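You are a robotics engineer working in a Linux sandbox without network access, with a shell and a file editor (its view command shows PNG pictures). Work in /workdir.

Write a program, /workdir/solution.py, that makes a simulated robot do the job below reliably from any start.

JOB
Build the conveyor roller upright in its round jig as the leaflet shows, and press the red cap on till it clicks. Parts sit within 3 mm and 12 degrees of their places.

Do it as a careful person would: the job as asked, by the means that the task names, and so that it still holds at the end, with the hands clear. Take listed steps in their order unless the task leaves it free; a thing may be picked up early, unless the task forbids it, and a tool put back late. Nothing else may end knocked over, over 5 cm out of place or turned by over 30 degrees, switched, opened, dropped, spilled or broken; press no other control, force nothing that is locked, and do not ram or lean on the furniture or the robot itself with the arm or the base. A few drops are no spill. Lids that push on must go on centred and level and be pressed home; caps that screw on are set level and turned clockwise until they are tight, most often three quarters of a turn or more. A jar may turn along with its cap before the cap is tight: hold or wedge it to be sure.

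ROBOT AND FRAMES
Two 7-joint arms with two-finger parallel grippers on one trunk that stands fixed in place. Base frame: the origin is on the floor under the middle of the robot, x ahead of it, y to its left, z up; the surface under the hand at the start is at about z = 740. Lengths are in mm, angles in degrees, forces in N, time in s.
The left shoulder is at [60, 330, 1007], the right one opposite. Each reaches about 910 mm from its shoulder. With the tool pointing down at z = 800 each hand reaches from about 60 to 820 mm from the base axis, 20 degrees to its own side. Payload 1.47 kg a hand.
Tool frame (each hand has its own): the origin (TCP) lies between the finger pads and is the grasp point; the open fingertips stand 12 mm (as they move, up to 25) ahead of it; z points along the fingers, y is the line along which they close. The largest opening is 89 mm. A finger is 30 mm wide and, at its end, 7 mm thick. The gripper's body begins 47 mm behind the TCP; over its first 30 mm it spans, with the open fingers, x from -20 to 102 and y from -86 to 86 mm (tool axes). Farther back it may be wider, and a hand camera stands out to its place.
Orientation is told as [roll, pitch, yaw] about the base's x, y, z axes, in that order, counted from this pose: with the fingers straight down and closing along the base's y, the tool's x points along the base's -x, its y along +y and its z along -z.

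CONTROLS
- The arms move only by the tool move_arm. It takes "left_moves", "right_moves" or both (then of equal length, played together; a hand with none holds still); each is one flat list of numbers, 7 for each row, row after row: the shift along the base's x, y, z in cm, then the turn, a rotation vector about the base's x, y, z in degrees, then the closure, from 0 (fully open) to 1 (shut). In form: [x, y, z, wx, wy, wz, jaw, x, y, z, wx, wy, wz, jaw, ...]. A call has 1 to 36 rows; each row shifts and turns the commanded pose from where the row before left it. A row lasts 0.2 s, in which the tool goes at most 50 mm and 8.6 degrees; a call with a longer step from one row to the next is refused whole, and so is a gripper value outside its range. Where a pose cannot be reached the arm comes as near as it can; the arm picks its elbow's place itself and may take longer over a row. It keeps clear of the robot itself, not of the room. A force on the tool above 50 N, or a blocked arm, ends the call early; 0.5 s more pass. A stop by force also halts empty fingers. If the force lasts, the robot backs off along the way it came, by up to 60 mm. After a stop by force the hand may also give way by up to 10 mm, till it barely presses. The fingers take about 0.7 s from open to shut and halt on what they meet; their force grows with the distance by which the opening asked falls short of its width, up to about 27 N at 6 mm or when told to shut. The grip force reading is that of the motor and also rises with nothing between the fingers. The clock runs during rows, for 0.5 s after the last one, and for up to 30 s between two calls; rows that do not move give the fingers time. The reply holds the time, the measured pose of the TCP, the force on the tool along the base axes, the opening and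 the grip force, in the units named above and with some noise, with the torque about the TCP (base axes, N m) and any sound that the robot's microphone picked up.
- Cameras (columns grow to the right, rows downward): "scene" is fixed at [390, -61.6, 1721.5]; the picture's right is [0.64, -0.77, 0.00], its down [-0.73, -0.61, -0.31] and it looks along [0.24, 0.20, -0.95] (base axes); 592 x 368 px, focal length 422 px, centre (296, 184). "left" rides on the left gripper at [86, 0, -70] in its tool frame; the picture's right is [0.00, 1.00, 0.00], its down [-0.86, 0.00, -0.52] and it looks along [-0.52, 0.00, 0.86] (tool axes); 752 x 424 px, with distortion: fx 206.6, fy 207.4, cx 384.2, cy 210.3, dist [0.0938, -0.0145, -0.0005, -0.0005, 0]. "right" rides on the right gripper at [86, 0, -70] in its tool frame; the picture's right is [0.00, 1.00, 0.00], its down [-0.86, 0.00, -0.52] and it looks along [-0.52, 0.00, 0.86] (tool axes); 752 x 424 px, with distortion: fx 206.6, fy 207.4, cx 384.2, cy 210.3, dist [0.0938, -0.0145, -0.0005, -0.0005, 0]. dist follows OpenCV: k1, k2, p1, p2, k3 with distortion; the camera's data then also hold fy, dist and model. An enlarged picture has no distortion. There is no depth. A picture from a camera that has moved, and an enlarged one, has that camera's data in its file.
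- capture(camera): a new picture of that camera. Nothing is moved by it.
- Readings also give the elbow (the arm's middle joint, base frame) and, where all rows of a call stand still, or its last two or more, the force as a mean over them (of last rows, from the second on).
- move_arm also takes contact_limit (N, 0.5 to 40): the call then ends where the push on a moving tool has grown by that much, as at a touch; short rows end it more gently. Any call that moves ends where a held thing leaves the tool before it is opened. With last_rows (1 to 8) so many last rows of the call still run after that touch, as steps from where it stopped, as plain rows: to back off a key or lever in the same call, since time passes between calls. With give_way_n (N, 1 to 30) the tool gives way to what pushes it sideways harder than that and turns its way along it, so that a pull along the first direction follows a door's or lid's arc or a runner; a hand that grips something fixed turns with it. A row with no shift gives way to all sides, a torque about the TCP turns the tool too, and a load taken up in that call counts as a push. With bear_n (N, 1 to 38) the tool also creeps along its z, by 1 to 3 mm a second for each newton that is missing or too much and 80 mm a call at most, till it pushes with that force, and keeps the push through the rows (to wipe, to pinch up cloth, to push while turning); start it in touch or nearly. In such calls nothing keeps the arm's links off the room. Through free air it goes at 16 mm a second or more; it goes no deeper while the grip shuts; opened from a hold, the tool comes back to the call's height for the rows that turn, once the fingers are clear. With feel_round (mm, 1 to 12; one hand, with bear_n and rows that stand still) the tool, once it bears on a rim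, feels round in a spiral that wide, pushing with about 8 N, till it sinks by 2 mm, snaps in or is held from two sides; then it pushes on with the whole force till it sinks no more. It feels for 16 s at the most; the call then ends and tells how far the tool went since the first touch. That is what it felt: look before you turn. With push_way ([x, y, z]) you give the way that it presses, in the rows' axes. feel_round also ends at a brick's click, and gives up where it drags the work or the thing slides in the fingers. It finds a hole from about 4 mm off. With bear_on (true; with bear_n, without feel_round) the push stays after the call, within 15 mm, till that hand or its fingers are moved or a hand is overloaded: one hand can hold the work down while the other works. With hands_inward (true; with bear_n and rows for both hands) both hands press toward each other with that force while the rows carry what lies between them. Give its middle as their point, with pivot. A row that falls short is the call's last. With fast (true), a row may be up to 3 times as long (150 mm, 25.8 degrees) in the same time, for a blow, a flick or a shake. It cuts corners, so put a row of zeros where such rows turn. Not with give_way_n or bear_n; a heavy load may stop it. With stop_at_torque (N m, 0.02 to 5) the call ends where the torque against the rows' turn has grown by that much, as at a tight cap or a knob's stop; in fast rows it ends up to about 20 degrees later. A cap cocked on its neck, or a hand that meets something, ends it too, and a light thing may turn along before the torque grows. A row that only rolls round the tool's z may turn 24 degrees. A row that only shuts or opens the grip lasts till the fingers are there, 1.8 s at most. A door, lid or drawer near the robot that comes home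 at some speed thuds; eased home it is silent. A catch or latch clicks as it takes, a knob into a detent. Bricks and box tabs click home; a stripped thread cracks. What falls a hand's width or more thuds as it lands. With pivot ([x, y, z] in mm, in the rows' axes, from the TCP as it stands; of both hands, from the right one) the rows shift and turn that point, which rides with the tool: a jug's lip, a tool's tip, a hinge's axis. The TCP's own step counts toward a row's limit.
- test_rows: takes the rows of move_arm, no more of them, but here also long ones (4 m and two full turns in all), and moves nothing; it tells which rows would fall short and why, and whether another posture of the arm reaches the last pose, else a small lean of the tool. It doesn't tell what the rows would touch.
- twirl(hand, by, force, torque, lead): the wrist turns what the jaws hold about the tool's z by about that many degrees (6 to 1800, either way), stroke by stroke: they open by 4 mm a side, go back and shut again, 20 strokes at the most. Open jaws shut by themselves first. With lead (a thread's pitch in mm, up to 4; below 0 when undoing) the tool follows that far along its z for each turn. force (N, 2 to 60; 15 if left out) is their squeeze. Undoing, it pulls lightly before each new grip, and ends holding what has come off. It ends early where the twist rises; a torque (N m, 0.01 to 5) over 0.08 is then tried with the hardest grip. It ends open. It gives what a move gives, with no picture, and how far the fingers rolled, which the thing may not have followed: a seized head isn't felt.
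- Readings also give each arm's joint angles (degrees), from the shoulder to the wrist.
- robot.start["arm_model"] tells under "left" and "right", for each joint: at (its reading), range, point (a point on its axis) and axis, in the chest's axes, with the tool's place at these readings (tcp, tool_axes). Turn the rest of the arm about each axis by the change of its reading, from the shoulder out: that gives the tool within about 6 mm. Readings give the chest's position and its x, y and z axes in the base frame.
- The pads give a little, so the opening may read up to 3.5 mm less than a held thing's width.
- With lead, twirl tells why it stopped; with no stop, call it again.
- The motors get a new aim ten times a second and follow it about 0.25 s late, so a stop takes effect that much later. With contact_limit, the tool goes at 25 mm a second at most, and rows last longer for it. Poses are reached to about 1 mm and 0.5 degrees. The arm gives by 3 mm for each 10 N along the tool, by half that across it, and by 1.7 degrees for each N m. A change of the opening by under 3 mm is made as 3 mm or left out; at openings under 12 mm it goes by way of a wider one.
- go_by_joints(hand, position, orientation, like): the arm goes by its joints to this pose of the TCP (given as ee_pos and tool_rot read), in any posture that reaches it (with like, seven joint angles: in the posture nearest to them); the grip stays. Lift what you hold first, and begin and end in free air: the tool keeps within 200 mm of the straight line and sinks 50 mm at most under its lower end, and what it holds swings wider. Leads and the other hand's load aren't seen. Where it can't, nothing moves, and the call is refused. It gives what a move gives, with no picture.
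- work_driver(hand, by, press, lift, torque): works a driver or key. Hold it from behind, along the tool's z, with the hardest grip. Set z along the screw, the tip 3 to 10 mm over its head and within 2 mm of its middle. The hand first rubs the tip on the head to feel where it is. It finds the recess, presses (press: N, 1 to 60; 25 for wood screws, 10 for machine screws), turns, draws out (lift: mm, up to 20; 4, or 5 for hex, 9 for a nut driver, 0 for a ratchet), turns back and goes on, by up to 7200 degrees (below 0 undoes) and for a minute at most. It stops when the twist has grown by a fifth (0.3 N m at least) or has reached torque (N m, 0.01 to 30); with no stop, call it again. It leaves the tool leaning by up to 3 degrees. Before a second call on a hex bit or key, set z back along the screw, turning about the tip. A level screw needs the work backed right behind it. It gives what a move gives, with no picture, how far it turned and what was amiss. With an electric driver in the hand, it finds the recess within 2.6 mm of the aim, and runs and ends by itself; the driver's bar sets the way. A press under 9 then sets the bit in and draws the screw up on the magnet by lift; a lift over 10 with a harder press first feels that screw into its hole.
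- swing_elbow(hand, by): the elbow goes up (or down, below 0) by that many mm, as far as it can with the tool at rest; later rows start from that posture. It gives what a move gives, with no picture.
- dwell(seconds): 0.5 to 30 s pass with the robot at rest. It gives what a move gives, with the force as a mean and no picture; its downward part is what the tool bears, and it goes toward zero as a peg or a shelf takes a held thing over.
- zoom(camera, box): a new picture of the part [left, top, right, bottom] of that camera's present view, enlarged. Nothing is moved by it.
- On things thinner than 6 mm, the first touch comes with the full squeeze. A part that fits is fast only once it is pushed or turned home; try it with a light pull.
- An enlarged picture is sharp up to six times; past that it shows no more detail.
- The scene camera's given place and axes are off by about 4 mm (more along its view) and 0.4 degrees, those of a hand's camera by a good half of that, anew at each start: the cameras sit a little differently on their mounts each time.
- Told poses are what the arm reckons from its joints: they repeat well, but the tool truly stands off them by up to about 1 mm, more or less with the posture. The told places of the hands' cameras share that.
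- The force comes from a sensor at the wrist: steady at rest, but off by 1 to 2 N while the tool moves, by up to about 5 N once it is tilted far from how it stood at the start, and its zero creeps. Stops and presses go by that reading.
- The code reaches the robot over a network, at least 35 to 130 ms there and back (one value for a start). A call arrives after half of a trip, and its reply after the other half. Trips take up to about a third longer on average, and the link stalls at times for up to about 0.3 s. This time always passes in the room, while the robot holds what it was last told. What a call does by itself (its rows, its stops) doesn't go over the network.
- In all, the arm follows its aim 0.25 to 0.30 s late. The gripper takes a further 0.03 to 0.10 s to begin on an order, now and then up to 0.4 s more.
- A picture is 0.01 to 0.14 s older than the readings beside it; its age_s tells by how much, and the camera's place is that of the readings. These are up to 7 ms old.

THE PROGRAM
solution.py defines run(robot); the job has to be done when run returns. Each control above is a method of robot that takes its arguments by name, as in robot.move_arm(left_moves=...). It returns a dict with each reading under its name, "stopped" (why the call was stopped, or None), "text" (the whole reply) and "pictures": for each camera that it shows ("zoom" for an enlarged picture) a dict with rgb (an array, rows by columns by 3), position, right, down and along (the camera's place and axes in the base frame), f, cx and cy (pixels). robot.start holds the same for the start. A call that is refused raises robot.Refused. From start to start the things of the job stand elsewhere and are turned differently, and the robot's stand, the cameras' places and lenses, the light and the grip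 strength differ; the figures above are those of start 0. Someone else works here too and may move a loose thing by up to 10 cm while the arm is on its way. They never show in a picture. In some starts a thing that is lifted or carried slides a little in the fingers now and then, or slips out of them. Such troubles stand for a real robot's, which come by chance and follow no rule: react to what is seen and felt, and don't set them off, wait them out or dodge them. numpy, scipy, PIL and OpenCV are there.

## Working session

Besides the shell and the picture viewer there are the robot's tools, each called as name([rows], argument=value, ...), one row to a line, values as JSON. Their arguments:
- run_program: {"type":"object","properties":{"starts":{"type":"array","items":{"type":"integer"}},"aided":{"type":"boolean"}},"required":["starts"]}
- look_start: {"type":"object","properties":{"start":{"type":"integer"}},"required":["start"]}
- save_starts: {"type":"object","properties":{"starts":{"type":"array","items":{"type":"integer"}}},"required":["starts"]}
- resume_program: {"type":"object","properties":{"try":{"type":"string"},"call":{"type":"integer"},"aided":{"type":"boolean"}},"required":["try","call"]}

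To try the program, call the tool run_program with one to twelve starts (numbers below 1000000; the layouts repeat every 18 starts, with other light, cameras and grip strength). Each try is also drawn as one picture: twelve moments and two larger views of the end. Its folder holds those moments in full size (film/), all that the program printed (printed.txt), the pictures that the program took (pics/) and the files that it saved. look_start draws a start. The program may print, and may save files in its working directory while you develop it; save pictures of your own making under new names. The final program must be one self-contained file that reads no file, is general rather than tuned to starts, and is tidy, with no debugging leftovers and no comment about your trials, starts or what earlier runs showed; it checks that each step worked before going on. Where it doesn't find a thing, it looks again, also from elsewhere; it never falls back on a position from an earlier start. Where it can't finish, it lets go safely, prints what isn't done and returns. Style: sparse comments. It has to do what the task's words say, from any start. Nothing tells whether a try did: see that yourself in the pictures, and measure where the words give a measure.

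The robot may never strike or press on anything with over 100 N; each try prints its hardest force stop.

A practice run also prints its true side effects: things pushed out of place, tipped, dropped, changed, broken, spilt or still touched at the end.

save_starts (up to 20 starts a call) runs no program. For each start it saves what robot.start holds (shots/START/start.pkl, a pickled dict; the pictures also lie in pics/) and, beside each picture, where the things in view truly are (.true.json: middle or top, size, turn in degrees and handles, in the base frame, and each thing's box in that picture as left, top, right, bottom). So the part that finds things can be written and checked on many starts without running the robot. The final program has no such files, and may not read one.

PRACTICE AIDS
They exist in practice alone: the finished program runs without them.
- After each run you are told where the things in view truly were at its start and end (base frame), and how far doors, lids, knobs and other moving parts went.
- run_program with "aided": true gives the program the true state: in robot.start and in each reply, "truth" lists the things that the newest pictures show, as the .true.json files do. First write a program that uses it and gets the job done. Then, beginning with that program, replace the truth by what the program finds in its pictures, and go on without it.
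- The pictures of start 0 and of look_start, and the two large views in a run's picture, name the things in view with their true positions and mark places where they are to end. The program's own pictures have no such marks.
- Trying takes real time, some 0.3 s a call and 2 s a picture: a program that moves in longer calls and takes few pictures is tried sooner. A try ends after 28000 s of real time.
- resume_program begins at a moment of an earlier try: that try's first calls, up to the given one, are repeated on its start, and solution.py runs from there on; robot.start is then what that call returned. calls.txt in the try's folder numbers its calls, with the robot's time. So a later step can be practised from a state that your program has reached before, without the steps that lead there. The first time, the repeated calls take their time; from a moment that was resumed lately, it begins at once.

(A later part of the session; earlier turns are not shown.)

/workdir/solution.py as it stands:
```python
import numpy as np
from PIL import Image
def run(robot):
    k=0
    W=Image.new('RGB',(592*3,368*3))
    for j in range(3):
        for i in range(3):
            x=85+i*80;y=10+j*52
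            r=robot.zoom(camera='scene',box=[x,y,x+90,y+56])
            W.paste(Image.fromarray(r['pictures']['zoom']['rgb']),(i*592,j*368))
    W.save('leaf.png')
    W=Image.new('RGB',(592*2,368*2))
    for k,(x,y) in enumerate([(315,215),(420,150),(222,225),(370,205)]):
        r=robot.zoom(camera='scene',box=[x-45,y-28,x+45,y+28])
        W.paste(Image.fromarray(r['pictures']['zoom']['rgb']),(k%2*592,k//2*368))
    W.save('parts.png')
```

run_program(starts=[4], aided=true)

```text
start 4: the program ran to its end; ended at 2 s after 13 calls; force stops 0; side effects: none; picture: runs/003_start4/film.png
truly, at the start (base frame, mm): round roller jig middle [649.0, -244.0, 766.0], turned -118.0 degrees; six-sided roller shaft middle [650.0, 39.0, 767.0], turned -35.0 degrees; black conveyor wheel middle [579.0, 78.0, 753.0], turned -10.0 degrees; long white spacer middle [795.0, -255.0, 764.0], turned 76.0 degrees; black conveyor wheel middle [740.0, 222.0, 753.0], turned -56.0 degrees; short blue spacer middle [598.0, -20.0, 757.0], turned -30.0 degrees; black conveyor wheel middle [567.0, 198.0, 751.0], turned 160.0 degrees; orange drive gear middle [599.0, -120.0, 754.0], turned 80.0 degrees; yellow bearing bush middle [842.0, -195.0, 753.0], turned -17.0 degrees; red retaining cap middle [718.0, 71.0, 753.0], turned 30.0 degrees; roller kit board middle [725.0, 40.0, 754.0], turned -90.0 degrees
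truly, at the end (base frame, mm): round roller jig middle [649.0, -244.0, 766.0], turned -118.0 degrees; six-sided roller shaft middle [650.0, 39.0, 767.0], turned -35.0 degrees; black conveyor wheel middle [579.0, 78.0, 753.0], turned -10.0 degrees; long white spacer middle [795.0, -255.0, 764.0], turned 76.0 degrees; black conveyor wheel middle [740.0, 222.0, 753.0], turned -56.0 degrees; short blue spacer middle [598.0, -20.0, 757.0], turned -30.0 degrees; black conveyor wheel middle [567.0, 198.0, 751.0], turned 160.0 degrees; orange drive gear middle [599.0, -120.0, 754.0], turned 80.0 degrees; yellow bearing bush middle [842.0, -195.0, 753.0], turned -17.0 degrees; red retaining cap middle [718.0, 71.0, 753.0], turned 30.0 degrees; roller kit board middle [725.0, 40.0, 754.0], turned -90.0 degrees
```

View /workdir/runs/003_start4/leaf.png

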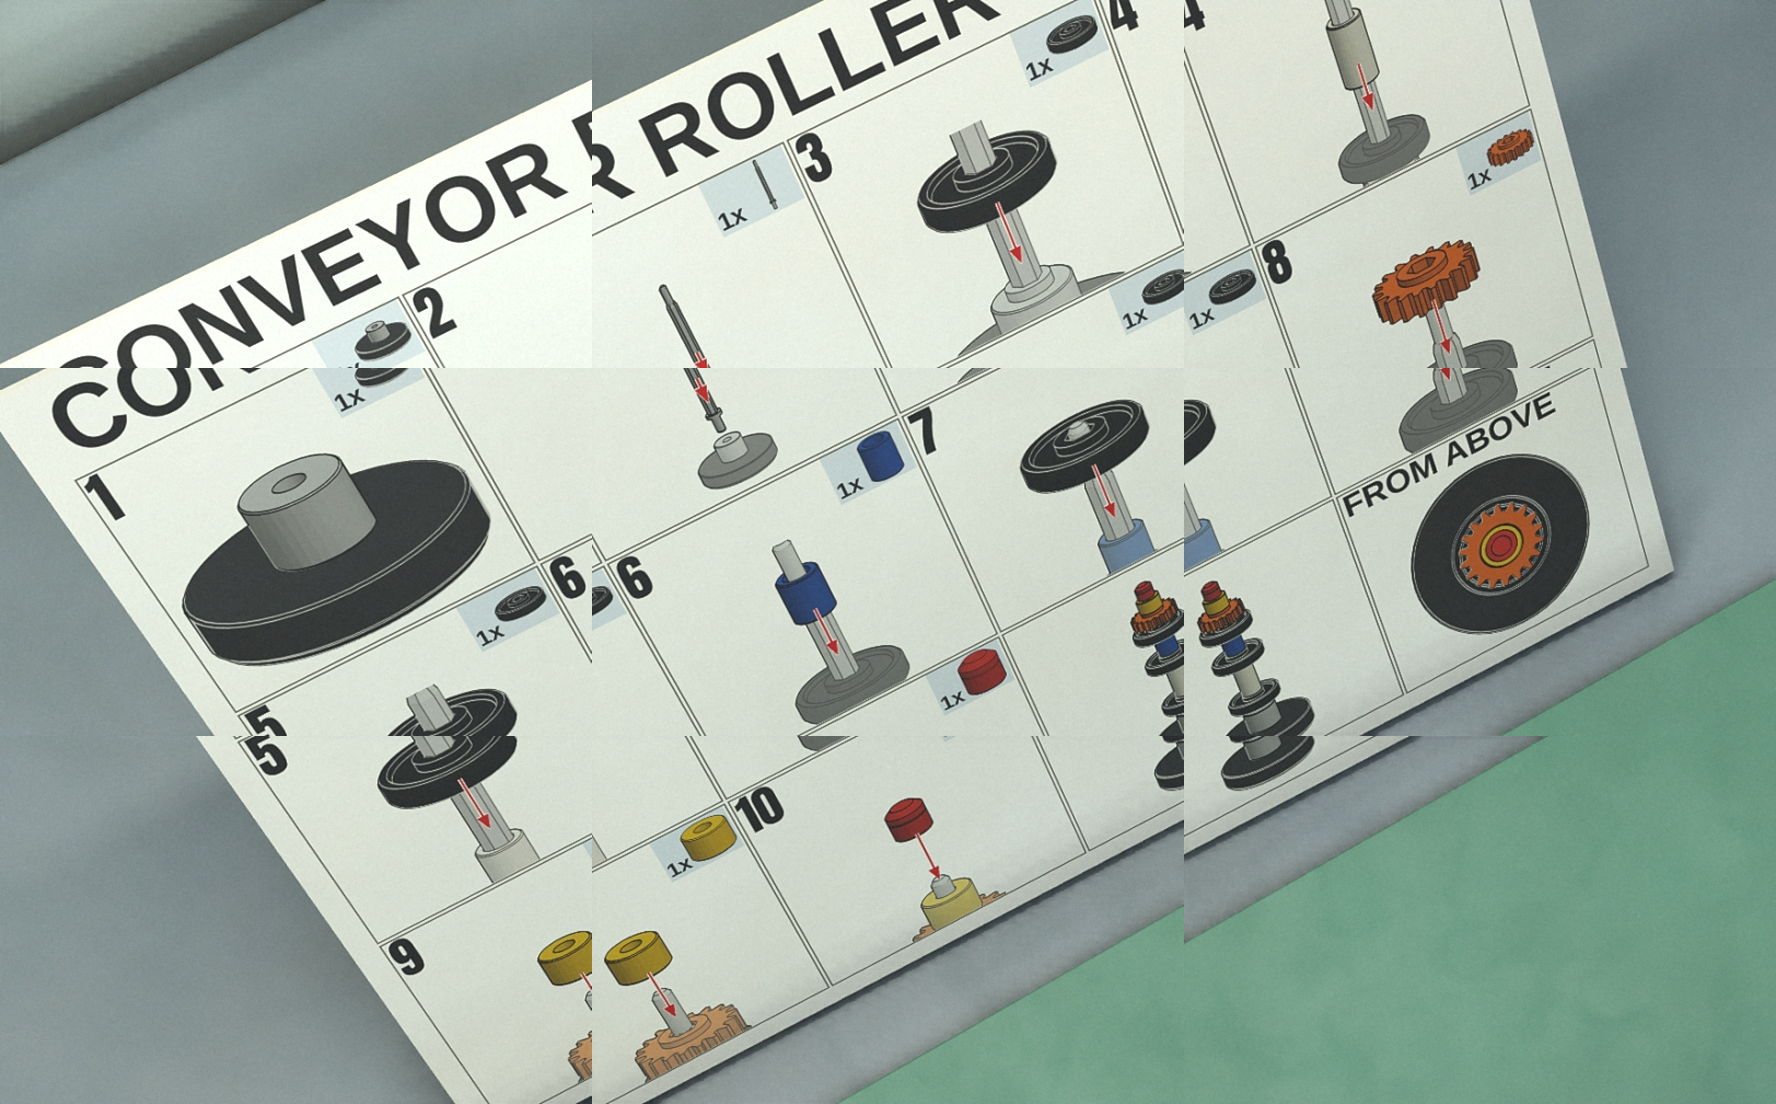

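View /workdir/runs/003_start4/parts.png

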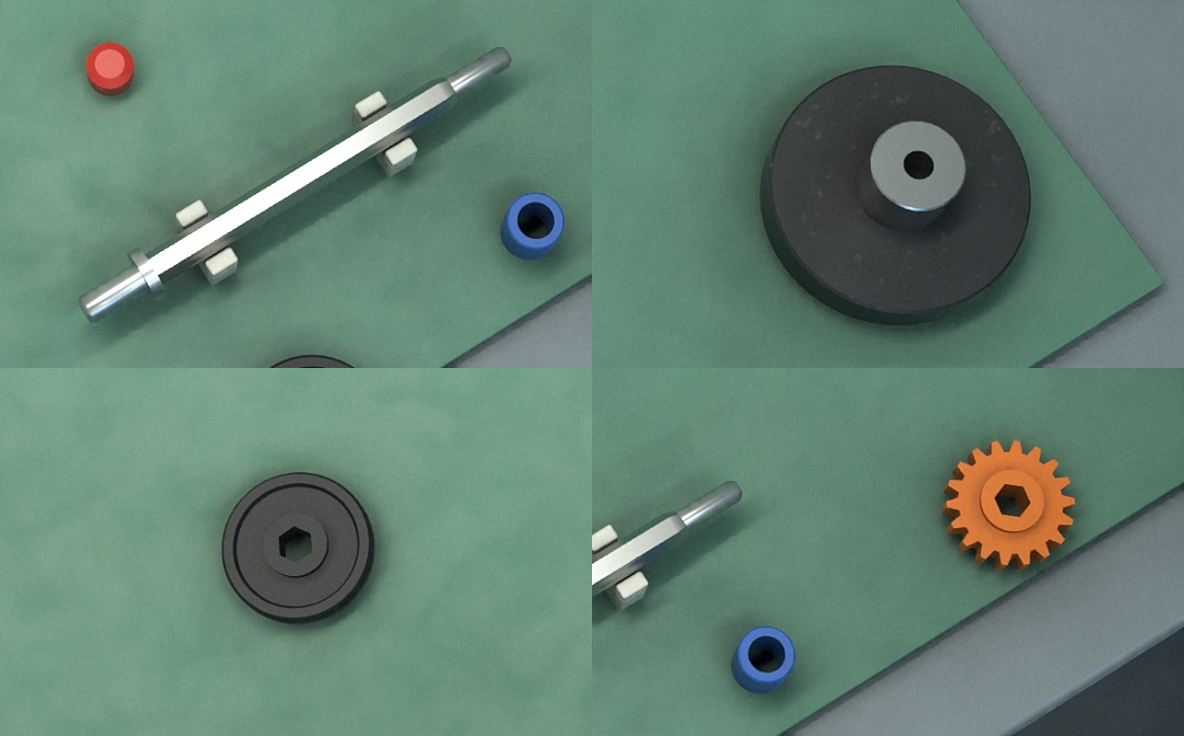

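```bash
mkdir -p /workdir/dev && cd /workdir/dev && cat > base.py <<'EOF'
import time
import numpy as np
import cv2
from scipy.spatial.transform import Rotation as Rot
from PIL import Image

R0 = np.diag([-1.0, 1.0, -1.0])
UP = np.array([0.0, 0.0, 1.0])

def unit(v):
    v = np.asarray(v, float)
    return v / np.linalg.norm(v)
def rot_of(rpy):
    return Rot.from_euler('xyz', rpy, degrees=True).as_matrix() @ R0
def rpy_of(R):
    return Rot.from_matrix(R @ R0).as_euler('xyz', degrees=True)
def turn(axis, deg):
    return Rot.from_rotvec(unit(axis) * np.radians(deg)).as_matrix()
def rotvec(R):
    return np.degrees(Rot.from_matrix(R).as_rotvec())
def leaning(az, tilt):
    a, t = np.radians([az, tilt])
    z = np.array([np.sin(t) * np.cos(a), np.sin(t) * np.sin(a), -np.cos(t)])
    x = np.array([np.cos(t) * np.cos(a), np.cos(t) * np.sin(a), np.sin(t)])
    return np.column_stack([x, np.cross(z, x), z])

class Bot:
    def __init__(s, robot):
        s.r = robot; s.last = robot.start
        s.jaw = {h: 0.0 if s.last[h+'_grip_width'] > 87 else 1.0 for h in ('left','right')}
        s.n = 0
    def pose(s, h):
        return np.array(s.last[h + '_ee_pos'], float), rot_of(s.last[h + '_tool_rot'])
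    def rows(s, h, rows, **kw):
        t=time.time()
        s.last = s.r.move_arm(**{h + '_moves': [float(v) for r in rows for v in r]}, **kw)
        s.jaw[h] = rows[-1][6]
        s.dt=time.time()-t
        return s.last
    def go(s, h, p=None, R=None, jaw=None, step=40, ang=8, still=0, **kw):
        p0, Ra = s.pose(h)
        p = p0 if p is None else np.array(p, float)
        R = Ra if R is None else R
        jaw = s.jaw[h] if jaw is None else jaw
        w = rotvec(R @ Ra.T); d = p - p0
        n = int(max(1, np.ceil(np.linalg.norm(d) / step), np.ceil(np.linalg.norm(w) / ang)))
        rows = [[*(d / n / 10), *(w / n), jaw]] * n + [[0]*6+[jaw]]*still
        while rows:
            r = s.rows(h, rows[:36], **kw); rows = rows[36:]
            if r['stopped']: break
        return r
    def say(s, h, tag=''):
        L=s.last
        print(tag, 't',L['t'], 'p',L[h+'_ee_pos'], 'rot',L[h+'_tool_rot'], 'F',L[h+'_force'], 'T',L[h+'_torque'], 'w',L[h+'_grip_width'], 'gf',L[h+'_grip_force'], 'q',L[h+'_joint angles'], 'STOP' if L['stopped'] else '', L['stopped'] or '', L.get('sound',''))
    def zoom(s, cam, box, name=None):
        r = s.r.zoom(camera=cam, box=[float(b) for b in box])
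        p = r['pictures']['zoom']
        s.truth = r.get('truth')
        if name: Image.fromarray(p['rgb']).save(name+'.png')
        return p
EOF
cat > e1.py <<'EOF'
def run(robot):
    b=Bot(robot)
    t=time.time()
    r=b.go('left',[380,400,1100])
    print(r['text'], r.keys(), r['pictures'].keys(), time.time()-t)
    sc=robot.start['pictures']['scene']
    def shot(name):
        p,R=b.pose('right')
        c=p-60*R[:,2]+20*R[:,0]-sc['position']
        u=sc['cx']+sc['f']*(c@sc['right'])/(c@sc['along']);v=sc['cy']+sc['f']*(c@sc['down'])/(c@sc['along'])
        b.zoom('scene',[u-110,v-70,u+110,v+70],name)
        b.say('right',name)
    r=robot.go_by_joints(hand='right',position=[560,-100,1000],orientation=list(rpy_of(leaning(20,45))),like=[20,0,0,100,0,50,0])
    b.last=r;print(r['text'])
    # side profile: tool y along the line of sight
    p=np.array([600,-30,1100.])
    y=unit(p-sc['position']); z=unit(np.cross(y,[0,1,0]));z=z*np.sign(z[0]); x=np.cross(y,z)
    R=np.column_stack([x,y,z])
    r=b.go('right',p,R);print(r['text'])
    shot('side_open')
    b.go('right',jaw=1,still=4);shot('side_shut')
    b.go('right',R=turn(z,-90)@R);shot('a_shut')
    for j in (0.8,0.6,0.4,0.2,0):
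        b.go('right',jaw=j,still=3);shot(f'a_{j}')
    print(b.last['text'])
EOF
cat base.py e1.py > ../solution.py
```

```text
(no output)
```

run_program(starts=[0], aided=true)

```text
start 0: the program ran to its end; ended at 26 s after 18 calls; force stops 0; side effects: none; picture: runs/004_start0/film.png
truly, at the start (base frame, mm): round roller jig middle [709.0, 32.0, 766.0], turned -38.0 degrees; six-sided roller shaft middle [600.0, -11.0, 767.0], turned -100.0 degrees; black conveyor wheel middle [588.0, 185.0, 753.0], turned 178.0 degrees; long white spacer middle [561.0, 131.0, 764.0], turned -30.0 degrees; black conveyor wheel middle [668.0, 326.0, 753.0], turned -9.0 degrees; short blue spacer middle [560.0, -2.0, 757.0], turned -66.0 degrees; black conveyor wheel middle [724.0, 240.0, 753.0], turned -76.0 degrees; orange drive gear middle [698.0, -197.0, 754.0], turned -39.0 degrees; yellow bearing bush middle [643.0, -101.0, 753.0], turned 134.0 degrees; red retaining cap middle [541.0, -271.0, 753.0], turned -119.0 degrees; roller kit board middle [675.0, -10.0, 754.0], turned -90.0 degrees; blue resist-coated plate middle [222.0, 610.0, 1052.0], turned -90.0 degrees
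truly, at the end (base frame, mm): round roller jig middle [709.0, 32.0, 766.0], turned -38.0 degrees; six-sided roller shaft middle [600.0, -11.0, 767.0], turned -100.0 degrees; black conveyor wheel middle [588.0, 185.0, 753.0], turned 178.0 degrees; long white spacer middle [561.0, 131.0, 764.0], turned -30.0 degrees; black conveyor wheel middle [668.0, 326.0, 753.0], turned -9.0 degrees; short blue spacer middle [560.0, -2.0, 757.0], turned -66.0 degrees; black conveyor wheel middle [724.0, 240.0, 753.0], turned -76.0 degrees; orange drive gear middle [698.0, -197.0, 754.0], turned -39.0 degrees; yellow bearing bush middle [643.0, -101.0, 753.0], turned 134.0 degrees; red retaining cap middle [541.0, -271.0, 753.0], turned -119.0 degrees; blue resist-coated plate middle [222.0, 610.0, 1052.0], turned -90.0 degrees; plate cassette middle [140.0, 610.0, 979.0], turned -90.0 degrees; roller kit board middle [675.0, -10.0, 754.0], turned -90.0 degrees
, 0.4]
right_torque: [-0.01, 0.07, 0.03]
right_grip_width: 88.8
right_grip_force: 0.1
right_joint angles: [51.3, 37.7, -7.9, 111.7, 44.3, -83.2, 74.5]
right_elbow: [203.0, -163.0, 1207.0]
right joints allow a turn about the tool's z of: [120.0, -360.0]
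chest position: [0.1, 0.2, 1006.8]
chest axes: [[1.0, 0.0, 0.0], [0.0, 1.0, 0.0], [0.0, 0.0, 1.0]]
side_open t 10.9 p [600.6, -29.6, 1100.8] rot [-108.6, -2.6, 91.0] F [0.3, -0.2, 0.4] T [-0.01, 0.07, 0.03] w 88.8 gf 0.1 q [51.3, 37.7, -7.9, 111.7, 44.3, -83.2, 74.5]   
side_shut t 13.3 p [600.6, -29.6, 1100.5] rot [-108.6, -2.5, 91.0] F [0.1, -0.1, 0.6] T [-0.01, 0.09, 0.0] w 0.0 gf 21.2 q [51.3, 37.7, -7.9, 111.8, 44.2, -83.2, 74.5]   
a_shut t 16.4 p [600.7, -29.5, 1100.7] rot [-172.6, 70.9, 8.1] F [0.0, 0.3, 0.2] T [0.01, 0.04, -0.06] w 0.0 gf 21.3 q [65.0, 40.2, -24.9, 113.0, 48.7, -77.5, -8.2]   
a_0.8 t 18.2 p [600.4, -29.2, 1100.6] rot [-172.3, 70.9, 8.4] F [-0.1, 0.1, 0.4] T [0.0, 0.07, -0.03] w 17.9 gf 0.0 q [65.0, 40.2, -24.9, 113.1, 48.7, -77.6, -8.2]   
a_0.6 t 20.0 p [600.4, -29.3, 1100.6] rot [-172.3, 70.9, 8.4] F [-0.1, 0.3, 0.4] T [0.02, 0.08, -0.06] w 36.0 gf 0.0 q [65.0, 40.2, -24.9, 113.1, 48.7, -77.6, -8.2]   
a_0.4 t 21.7 p [600.4, -29.3, 1100.6] rot [-172.3, 70.9, 8.4] F [0.2, 0.2, 0.1] T [0.01, 0.02, -0.06] w 52.8 gf 0.1 q [65.0, 40.2, -24.9, 113.1, 48.7, -77.6, -8.2]   
a_0.2 t 23.5 p [600.4, -29.3, 1100.6] rot [-172.3, 70.9, 8.4] F [0.0, 0.3, 0.3] T [0.01, 0.05, -0.06] w 70.7 gf 0.1 q [65.0, 40.2, -24.9, 113.1, 48.7, -77.6, -8.2]   
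a_0 t 25.4 p [600.4, -29.2, 1100.6] rot [-172.3, 70.9, 8.4] F [0.1, 0.5, 0.3] T [0.02, 0.05, -0.08] w 88.8 gf 0.0 q [65.0, 40.2, -24.9, 113.1, 48.7, -77.6, -8.2]   
t: 25.4
left_ee_pos: [379.7, 399.8, 1100.3]
left_tool_rot: [0.0, 0.0, 0.0]
left_force: [0.3, -0.2, 0.3]
left_mean force: [0.39, -0.17, 0.3]
left_torque: [0.03, 0.06, 0.0]
left_grip_width: 88.8
left_grip_force: 0.1
left_joint angles: [53.4, -45.2, -41.1, 120.1, -27.9, 96.3, -161.5]
left_elbow: [-19.8, 495.0, 1241.9]
right_ee_pos: [600.4, -29.2, 1100.6]
right_tool_rot: [-172.3, 70.9, 8.4]
right_force: [0.1, 0.5, 0.3]
right_mean force: [-0.02, 0.29, 0.28]
right_torque: [0.02, 0.05, -0.08]
right_grip_width: 88.8
right_grip_force: 0.0
right_joint angles: [65.0, 40.2, -24.9, 113.1, 48.7, -77.6, -8.2]
right_elbow: [175.1, -135.1, 1199.9]
right joints allow a turn about the tool's z of: [210.0, -310.0]
chest position: [0.1, 0.1, 1006.8]
chest axes: [[1.0, 0.0, 0.0], [0.0, 1.0, 0.0], [0.0, 0.0, 1.0]]
```

```bash
cd /workdir && head -c 3000 runs/004_start0/printed.txt; ls runs/004_start0/pics | head -30; cat > dev/mont.py <<'EOF'
import sys
from PIL import Image, ImageDraw
def mont(files,cols,out='/workdir/m.png',scale=1):
    ims=[Image.open(f).convert('RGB') for f in files]
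    w=int(max(i.width for i in ims)*scale);h=int(max(i.height for i in ims)*scale)
    W=Image.new('RGB',(w*cols,h*((len(ims)+cols-1)//cols)))
    for k,i in enumerate(ims):
        i=i.resize((int(i.width*scale),int(i.height*scale)),Image.LANCZOS)
        ImageDraw.Draw(i).text((3,3),'/'.join(files[k].split('/')[-2:]),fill=(255,255,0))
        W.paste(i,(k%cols*w,k//cols*h))
    W.save(out)
if __name__=='__main__':
    mont(sys.argv[3:],int(sys.argv[1]),scale=float(sys.argv[2]))
EOF
cd runs/004_start0; python3 ../../dev/mont.py 3 1 side_open.png side_shut.png a_shut.png a_0.8.png a_0.4.png a_0.png
```

```text
t: 1.4
left_ee_pos: [379.3, 399.7, 1100.3]
left_tool_rot: [-0.1, -0.1, 0.0]
left_force: [0.1, -0.3, 0.2]
left_torque: [0.05, 0.03, 0.0]
left_grip_width: 88.8
left_grip_force: 0.1
left_joint angles: [53.3, -45.4, -41.1, 120.2, -28.0, 96.2, -161.5]
left_elbow: [-20.3, 496.0, 1241.0]
right_ee_pos: [477.6, -117.6, 1010.2]
right_tool_rot: [0.0, 0.0, -0.1]
right_force: [0.1, -0.1, 0.3]
right_torque: [0.0, 0.01, -0.01]
right_grip_width: 88.8
right_grip_force: 0.0
right_joint angles: [22.8, -1.6, 4.1, 111.7, 0.2, 69.9, -153.1]
right_elbow: [98.9, -309.0, 1300.9]
left joints allow a turn about the tool's z of: [60.0, -360.0]
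chest position: [0.1, 0.0, 1006.8]
chest axes: [[1.0, 0.0001, 0.0], [-0.0001, 1.0, 0.0001], [0.0, -0.0001, 1.0]] dict_keys(['stopped', 'text', 't', 'left_ee_pos', 'left_tool_rot', 'left_force', 'left_torque', 'left_grip_width', 'left_grip_force', 'left_joint angles', 'left_elbow', 'right_ee_pos', 'right_tool_rot', 'right_force', 'right_torque', 'right_grip_width', 'right_grip_force', 'right_joint angles', 'right_elbow', "left joints allow a turn about the tool's z of", 'chest position', 'chest axes', 'truth', 'pictures']) dict_keys([]) 0.9390594959259033
t: 5.9
left_ee_pos: [379.5, 399.5, 1100.3]
left_tool_rot: [0.0, 0.0, 0.0]
left_force: [0.4, -0.1, 0.2]
left_torque: [0.02, 0.06, -0.01]
left_grip_width: 88.8
left_grip_force: 0.0
left_joint angles: [53.4, -45.2, -41.1, 120.1, -27.9, 96.3, -161.5]
left_elbow: [-19.8, 495.0, 1241.9]
right_ee_pos: [559.9, -100.0, 999.9]
right_tool_rot: [0.1, 45.1, -160.0]
right_force: [0.3, 0.1, 0.3]
right_torque: [-0.02, 0.07, 0.0]
right_grip_width: 88.8
right_grip_force: 0.1
right_joint angles: [44.8, -5.9, -24.2, 137.4, -38.7, 3.6, 37.4]
right_elbow: [88.0, -333.3, 1303.0]
chest position: [0.1, 0.1, 1006.8]
chest axes: [[1.0, 0.0, 0.0], [0.0, 1.0, 0.0], [0.0, 0.0, 1.0]]
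t: 10.9
left_ee_pos: [379.7, 399.8, 1100.2]
left_tool_rot: [0.0, 0.0, 0.0]
left_force: [0.4, 0.1, 0.3]
left_torque: [0.0, 0.07, 0.0]
left_grip_width: 88.8
left_grip_force: 0.0
left_joint angles: [53.4, -45.2, -41.1, 120.1, -28.0, 96.3, -161.5]
left_elbow: [-19.8, 495.0, 1241.9]
right_ee_pos: [600.6, -29.6, 1100.8]
right_tool_rot: [-108.6, -2.6, 91.0]
right_force: [0.3, -0.2, 0.4]
right_torque: [-0.01, 0.07, 0.03]
right_grip_width: 88.8
right_grip_force: 0.1
right_joint angles: [51.3, 37.7, -7.9, 111.7, 44.3, -83.2, 74.5]
right_elbow: [203.0, -163.0, 1207.0]
right joints allow a turn about the tool's z of: [120.0, -360.0]
chest position: [0.1, 0.2, 1006.8]
chest axes: [[1.0, 0.0, 0.0], [0.0, 1.0, 0.0], [0.0, 0.0, 1.0]]
side_open t 10.9 p [600.6, -29.6, 1100.8] rot [-108.6, -2.6, 91.0] F [0.3, -0.2, 0.4] T [-0.01, 0.07, 0.03] w 88.8 gf 0.1 q [51.3, 37.7, -7.9, 111.7, 44.3, -83.2, 74.5]   
side_shut t 13.3 p [600.6, -29.6, 1100.5] rot [-108.6, -2.5, 91.0] F [0.1, -0.1, 0.6] T [-0.01, 0.09, 0.0] w 0.0 gf 21.2 q [51.3, 37.7, -7.9, 111.8, 44.2, -83.2, 74.5]   
a_shut t 16.4 p [600.7, -29.5, 1100.7] rot [-172.6, 70.9, 8.1] F [0.0, 0.3, 0.2] T000_left.json
000_left.png
000_right.json
000_right.png
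000_scene.json
000_scene.png
005_zoom.json
005_zoom.png
008_zoom.json
008_zoom.png
011_zoom.json
011_zoom.png
013_zoom.json
013_zoom.png
015_zoom.json
015_zoom.png
018_zoom.json
018_zoom.png
020_zoom.json
020_zoom.png
022_zoom.json
022_zoom.png
```

View /workdir/m.png

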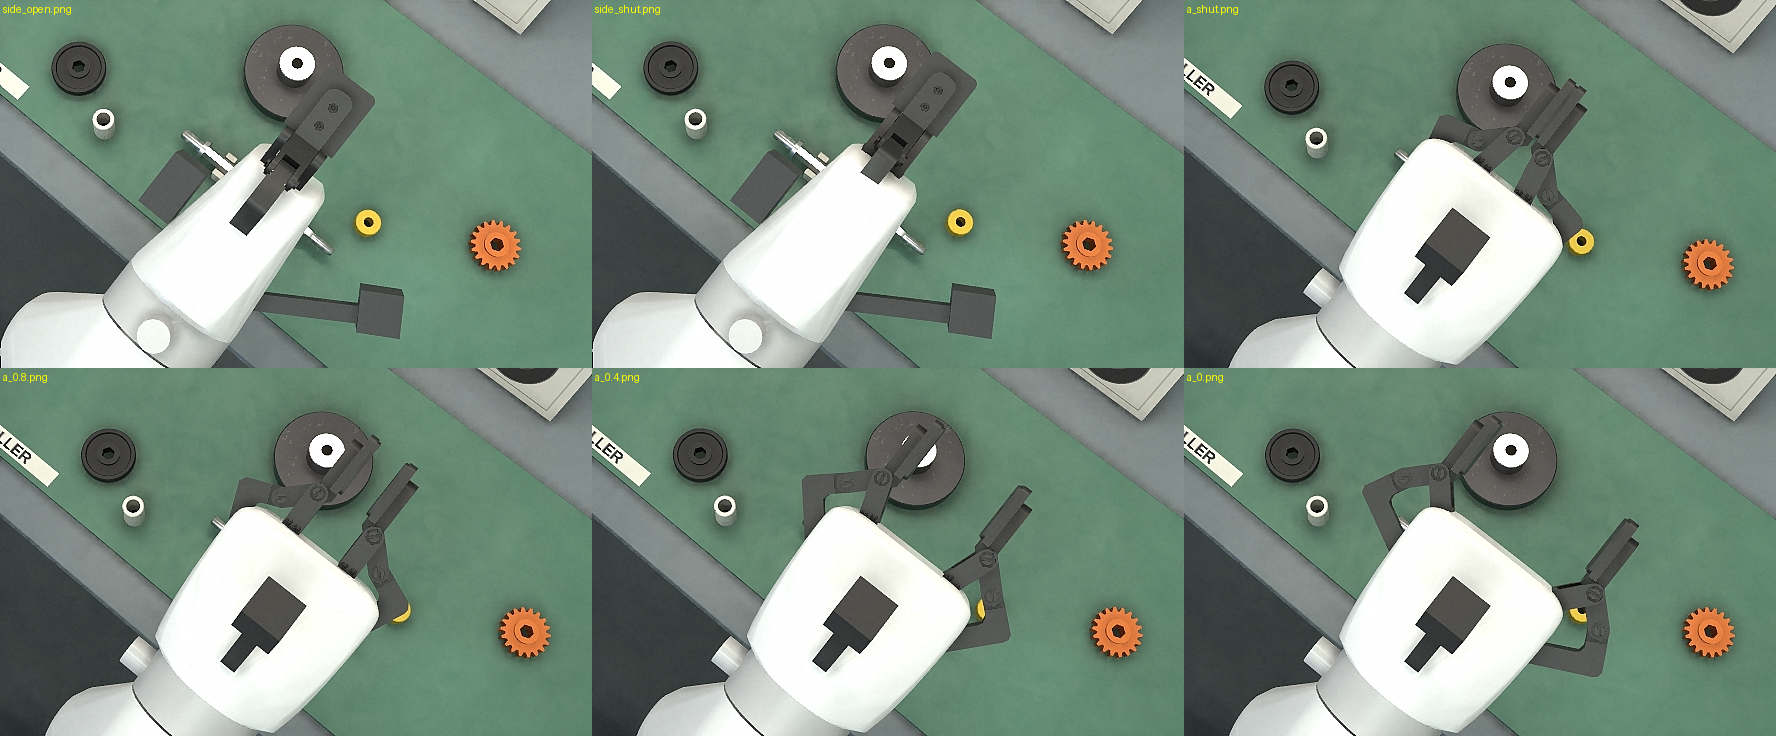

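```bash
cd /workdir/dev && cat > rect1.py <<'EOF'
from base import *
import json
def rect(n,p,rpy,ax):
    c=json.load(open(f'../runs/004_start0/pics/{n}_zoom.json')); im=cv2.imread(f'../runs/004_start0/pics/{n}_zoom.png')
    R=rot_of(rpy); s=3
    a,z=np.meshgrid(np.arange(-100*s,120*s)/s,np.arange(-190*s,40*s)/s)
    P=np.array(p)+a[...,None]*R[:,ax]+z[...,None]*R[:,2]-c['position']
    d=P@c['along'];u=c['cx']+c['f']*(P@c['right'])/d;v=c['cy']+c['f']*(P@c['down'])/d
    o=cv2.remap(im,u.astype('f4')-.5,v.astype('f4')-.5,cv2.INTER_CUBIC)
    for k in range(-100,120,20):
        cv2.line(o,((k+100)*s,0),((k+100)*s,999),(0,0,255),1);cv2.putText(o,str(k),((k+100)*s,10),0,.4,(0,255,255))
    for k in range(-180,40,20):
        cv2.line(o,(0,(k+190)*s),(999,(k+190)*s),(0,0,255),1);cv2.putText(o,str(k),(0,(k+190)*s),0,.4,(0,255,255))
    return o
cv2.imwrite('../m.png',np.hstack([rect('008',[600.6,-29.6,1100.5],[-108.6,-2.5,91],0),rect('011',[600.7,-29.5,1100.7],[-172.6,70.9,8.1],1),rect('022',[600.4,-29.3,1100.6],[-172.3,70.9,8.4],1)]))
EOF
python3 rect1.py; cat ../runs/004_start0/calls.txt | cut -c1-200
```

```text
1 1.4 s move_arm
2 5.9 s go_by_joints
3 10.9 s move_arm
4 11.0 s zoom
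5 13.3 s move_arm
6 13.3 s zoom
7 16.4 s move_arm
8 16.5 s zoom
9 18.2 s move_arm
10 18.3 s zoom
11 20.0 s move_arm
12 20.0 s zoom
13 21.7 s move_arm
14 21.8 s zoom
15 23.5 s move_arm
16 23.5 s zoom
17 25.4 s move_arm
18 25.5 s zoom
```

View /workdir/m.png

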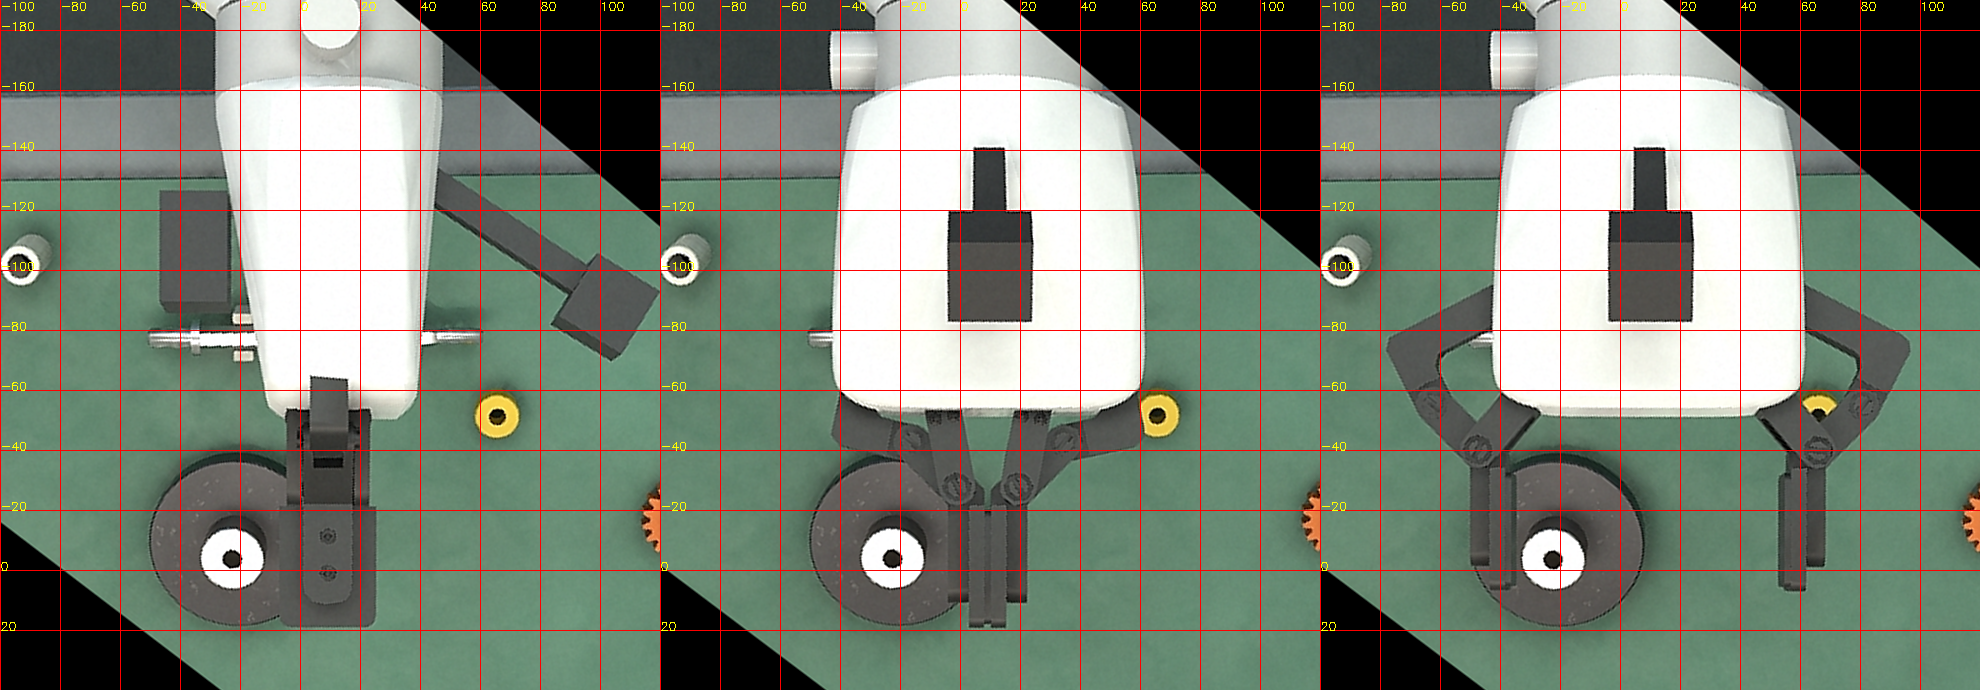

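```bash
cd /workdir/dev && cat >> base.py <<'EOF'

CAM = np.array([86.0, 0.0, -70.0])
CAMR = np.array([[0, 1, 0], [-0.856, 0, -0.517], [-0.517, 0, 0.856]])
def save(name, p, **kw):
    import pickle
    Image.fromarray(p['rgb']).save(name + '.png')
    pickle.dump({**p, **kw}, open(name + '.pkl', 'wb'))
def hand_px(b, h, P):
    c = b.r.start['pictures'][h]
    p, R = b.pose(h)
    v = CAMR @ (R.T @ (np.array(P) - p) - CAM)
    x, y = v[:2] / v[2]; r2 = x * x + y * y
    k = 1 + c['dist'][0] * r2 + c['dist'][1] * r2 * r2
    return c['cx'] + c['f'] * x * k, c['cy'] + c['fy'] * y * k
def look(b, h, P, mag, name):
    u, v = hand_px(b, h, P)
    w, hh = 376 / mag, 212 / mag
    p = b.zoom(h, [u - w, v - hh, u + w, v + hh])
    save(name, p, tool=b.pose(h), truth=b.truth, width=b.last[h+'_grip_width'])
    return p
def thing(truth, key):
    return [t for t in truth if key in t['name']]
EOF
cat > e2.py <<'EOF'
def run(robot):
    b=Bot(robot)
    T=robot.start['truth']
    r=b.go('left',[380,400,1100])
    b.last=robot.go_by_joints(hand='right',position=[560,-100,1000],orientation=list(rpy_of(leaning(20,47))),like=[20,0,0,100,0,50,0])
    for i,t in enumerate(T):
        if t['centre'][1]>200 or 'board' in t['name']: continue
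        c=np.array(t['centre']); top=np.array([c[0],c[1],t['foot_top_z'][1]])
        az=np.degrees(np.arctan2(c[1]+330,c[0]-60))
        R=leaning(az,47)
        eye=top+[0,0,175]
        b.go('right',eye-R@CAM+[0,0,20],R); b.go('right',eye-R@CAM,R,still=2)
        b.say('right',t['name'])
        p=look(b,'right',top,2.2 if 'shaft' in t['name'] else 3.5 if 'jig' in t['name'] else 6,f'p{i}')
        print({k:v for k,v in p.items() if k!='rgb'},p['rgb'].shape)
        if 'shaft' in t['name']:
            look(b,'right',c+[0,60,0],6,'shaft_a');look(b,'right',c+[0,-60,0],6,'shaft_b')
            r=robot.capture(camera='right');save('full',r['pictures']['right'])
        if 'jig' in t['name']:
            look(b,'right',top,6,'jig6')
            b.go('right',eye-R@CAM+[-120,-60,-40],R,still=2)
            look(b,'right',top-[0,0,15],3,'jig_side')
    print(robot.test_rows(right_moves=[30,0,0,0,0,0,0]))
EOF
cat base.py e2.py > ../solution.py
```

```text
(no output)
```

run_program(starts=[0], aided=true)

```text
start 0: the program ran to its end; ended at 35 s after 33 calls; force stops 0; side effects: none; picture: runs/005_start0/film.png
truly, at the start (base frame, mm): round roller jig middle [709.0, 32.0, 766.0], turned -38.0 degrees; six-sided roller shaft middle [600.0, -11.0, 767.0], turned -100.0 degrees; black conveyor wheel middle [588.0, 185.0, 753.0], turned 178.0 degrees; long white spacer middle [561.0, 131.0, 764.0], turned -30.0 degrees; black conveyor wheel middle [668.0, 326.0, 753.0], turned -9.0 degrees; short blue spacer middle [560.0, -2.0, 757.0], turned -66.0 degrees; black conveyor wheel middle [724.0, 240.0, 753.0], turned -76.0 degrees; orange drive gear middle [698.0, -197.0, 754.0], turned -39.0 degrees; yellow bearing bush middle [643.0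, -101.0, 753.0], turned 134.0 degrees; red retaining cap middle [541.0, -271.0, 753.0], turned -119.0 degrees; roller kit board middle [675.0, -10.0, 754.0], turned -90.0 degrees; blue resist-coated plate middle [222.0, 610.0, 1052.0], turned -90.0 degrees
truly, at the end (base frame, mm): round roller jig middle [709.0, 32.0, 766.0], turned -38.0 degrees; six-sided roller shaft middle [600.0, -11.0, 767.0], turned -100.0 degrees; black conveyor wheel middle [588.0, 185.0, 753.0], turned 178.0 degrees; long white spacer middle [561.0, 131.0, 764.0], turned -30.0 degrees; black conveyor wheel middle [668.0, 326.0, 753.0], turned -9.0 degrees; short blue spacer middle [560.0, -2.0, 757.0], turned -66.0 degrees; black conveyor wheel middle [724.0, 240.0, 753.0], turned -76.0 degrees; orange drive gear middle [698.0, -197.0, 754.0], turned -39.0 degrees; yellow bearing bush middle [643.0, -101.0, 753.0], turned 134.0 degrees; red retaining cap middle [541.0, -271.0, 753.0], turned -119.0 degrees; blue resist-coated plate middle [222.0, 610.0, 1052.0], turned -90.0 degrees; roller kit board middle [675.0, -10.0, 754.0], turned -90.0 degrees; plate cassette middle [140.0, 610.0, 979.0], turned -90.0 degrees
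0.041} (421, 752, 3)
red retaining cap t 34.2 p [532.1, -272.8, 824.0] rot [0.0, 46.8, -173.0] F [0.6, 0.1, 0.3] T [-0.01, 0.1, -0.02] w 88.8 gf 0.0 q [53.8, 27.5, -53.8, 156.2, -24.6, -45.7, 31.7]   
{'position': array([ 540.1, -272.1,  935.2]), 'right': array([ 0.1229, -0.9924,  0.0013]), 'down': array([-0.9554, -0.1186, -0.2702]), 'along': array([ 0.2683,  0.0319, -0.9628]), 'f': 1251.6, 'cx': 380.8, 'cy': -128.8, 'age_s': 0.046} (421, 752, 3)
{'stopped': None, 'text': 'every row is in reach', 'every row is in reach': '', 'truth': [{'name': 'round roller jig', 'centre': [709.0, 32.0, 766.0], 'size': [90.0, 90.0, 41.0], 'yaw': -38.0, 'tilt': 0, 'foot_top_z': [746.0, 787.0]}, {'name': 'six-sided roller shaft', 'centre': [600.0, -11.0, 767.0], 'size': [18.0, 18.0, 165.0], 'yaw': -100.0, 'tilt': 90, 'foot_top_z': [758.0, 776.0]}, {'name': 'black conveyor wheel', 'centre': [588.0, 185.0, 753.0], 'size': [50.0, 50.0, 14.0], 'yaw': 178.0, 'tilt': 0, 'foot_top_z': [746.0, 760.0]}, {'name': 'long white spacer', 'centre': [561.0, 131.0, 764.0], 'size': [19.0, 19.0, 36.0], 'yaw': -30.0, 'tilt': 0, 'foot_top_z': [746.0, 782.0]}, {'name': 'black conveyor wheel', 'centre': [668.0, 326.0, 753.0], 'size': [50.0, 50.0, 14.0], 'yaw': -9.0, 'tilt': 0, 'foot_top_z': [746.0, 760.0]}, {'name': 'short blue spacer', 'centre': [560.0, -2.0, 757.0], 'size': [19.0, 19.0, 22.0], 'yaw': -66.0, 'tilt': 0, 'foot_top_z': [746.0, 768.0]}, {'name': 'black conveyor wheel', 'centre': [724.0, 240.0, 753.0], 'size': [50.0, 50.0, 14.0], 'yaw': -76.0, 'tilt': 0, 'foot_top_z': [746.0, 760.0]}, {'name': 'orange drive gear', 'centre': [698.0, -197.0, 754.0], 'size': [42.0, 42.0, 16.0], 'yaw': -39.0, 'tilt': 0, 'foot_top_z': [746.0, 762.0]}, {'name': 'yellow bearing bush', 'centre': [643.0, -101.0, 753.0], 'size':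 [22.0, 22.0, 14.0], 'yaw': 134.0, 'tilt': 0, 'foot_top_z': [746.0, 760.0]}, {'name': 'red retaining cap', 'centre': [541.0, -271.0, 753.0], 'size': [16.0, 16.0, 14.0], 'yaw': -119.0, 'tilt': 0, 'foot_top_z': [746.0, 760.0]}, {'name': 'blue resist-coated plate', 'centre': [222.0, 610.0, 1052.0], 'size': [295.0, 200.0, 1.0], 'yaw': -90.0, 'tilt': 84, 'foot_top_z': [953.0, 1152.0]}, {'name': 'roller kit board', 'centre': [675.0, -10.0, 754.0], 'size': [700.0, 300.0, 28.0], 'yaw': -90.0, 'tilt': 0, 'foot_top_z': [740.0, 768.0]}, {'name': 'plate cassette', 'centre': [140.0, 610.0, 979.0], 'size': [250.0, 263.0, 68.0], 'yaw': -90.0, 'tilt': 0, 'foot_top_z': [945.0, 1013.0]}], 'pictures': {}}
```

```bash
cd /workdir/runs/005_start0; grep -v position printed.txt | cut -c1-220; ls *.png;  python3 ../../dev/mont.py 3 0.85 p0.png jig6.png jig_side.png p1.png shaft_a.png shaft_b.png p2.png p3.png p5.png p7.png p8.png p9.png full.png
```

```text
round roller jig t 9.2 p [703.4, 28.3, 852.2] rot [-0.3, 47.0, -150.9] F [0.2, -0.2, 0.7] T [-0.02, 0.1, 0.02] w 88.8 gf 0.1 q [26.0, 42.7, -3.4, 96.4, -44.5, -8.5, 42.0]   
six-sided roller shaft t 14.1 p [593.8, -15.2, 839.9] rot [-0.1, 47.0, -149.6] F [0.3, 0.1, 0.4] T [-0.04, 0.07, 0.0] w 88.8 gf 0.0 q [54.0, 32.8, -33.2, 126.1, -34.8, -27.9, 40.9]   
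black conveyor wheel t 18.0 p [582.4, 179.8, 823.9] rot [0.2, 47.3, -135.2] F [0.2, -0.1, 0.4] T [-0.02, 0.06, 0.02] w 88.8 gf 0.1 q [47.1, 45.7, -10.7, 98.0, -39.2, -14.0, 40.5]   
long white spacer t 20.6 p [556.1, 125.8, 847.2] rot [0.1, 47.2, -137.3] F [0.3, 0.0, 0.0] T [0.0, 0.04, 0.01] w 88.8 gf 0.0 q [53.9, 35.7, -20.1, 113.9, -36.4, -19.8, 39.7]   
short blue spacer t 23.6 p [554.0, -5.0, 832.0] rot [0.4, 46.7, -146.7] F [0.3, 0.2, 0.5] T [-0.05, 0.08, -0.01] w 88.8 gf 0.1 q [61.2, 31.5, -36.4, 132.7, -29.9, -31.3, 36.7]   
orange drive gear t 26.8 p [690.5, -199.3, 826.0] rot [0.1, 47.5, -168.4] F [0.2, 0.1, 0.2] T [-0.01, 0.05, -0.02] w 88.8 gf 0.1 q [35.0, 38.9, -34.3, 119.6, -37.4, -28.7, 46.6]   
yellow bearing bush t 29.6 p [636.6, -104.0, 824.6] rot [0.0, 47.0, -158.5] F [-0.2, 0.0, 0.3] T [-0.01, 0.02, -0.02] w 88.8 gf 0.0 q [46.3, 36.2, -34.9, 125.5, -34.3, -30.5, 42.3]   
red retaining cap t 34.2 p [532.1, -272.8, 824.0] rot [0.0, 46.8, -173.0] F [0.6, 0.1, 0.3] T [-0.01, 0.1, -0.02] w 88.8 gf 0.0 q [53.8, 27.5, -53.8, 156.2, -24.6, -45.7, 31.7]   
{'stopped': None, 'text': 'every row is in reach', 'every row is in reach': '', 'truth': [{'name': 'round roller jig', 'centre': [709.0, 32.0, 766.0], 'size': [90.0, 90.0, 41.0], 'yaw': -38.0, 'tilt': 0, 'foot_top_z': [7
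film.png
full.png
jig6.png
jig_side.png
p0.png
p1.png
p2.png
p3.png
p5.png
p7.png
p8.png
p9.png
shaft_a.png
shaft_b.png
```

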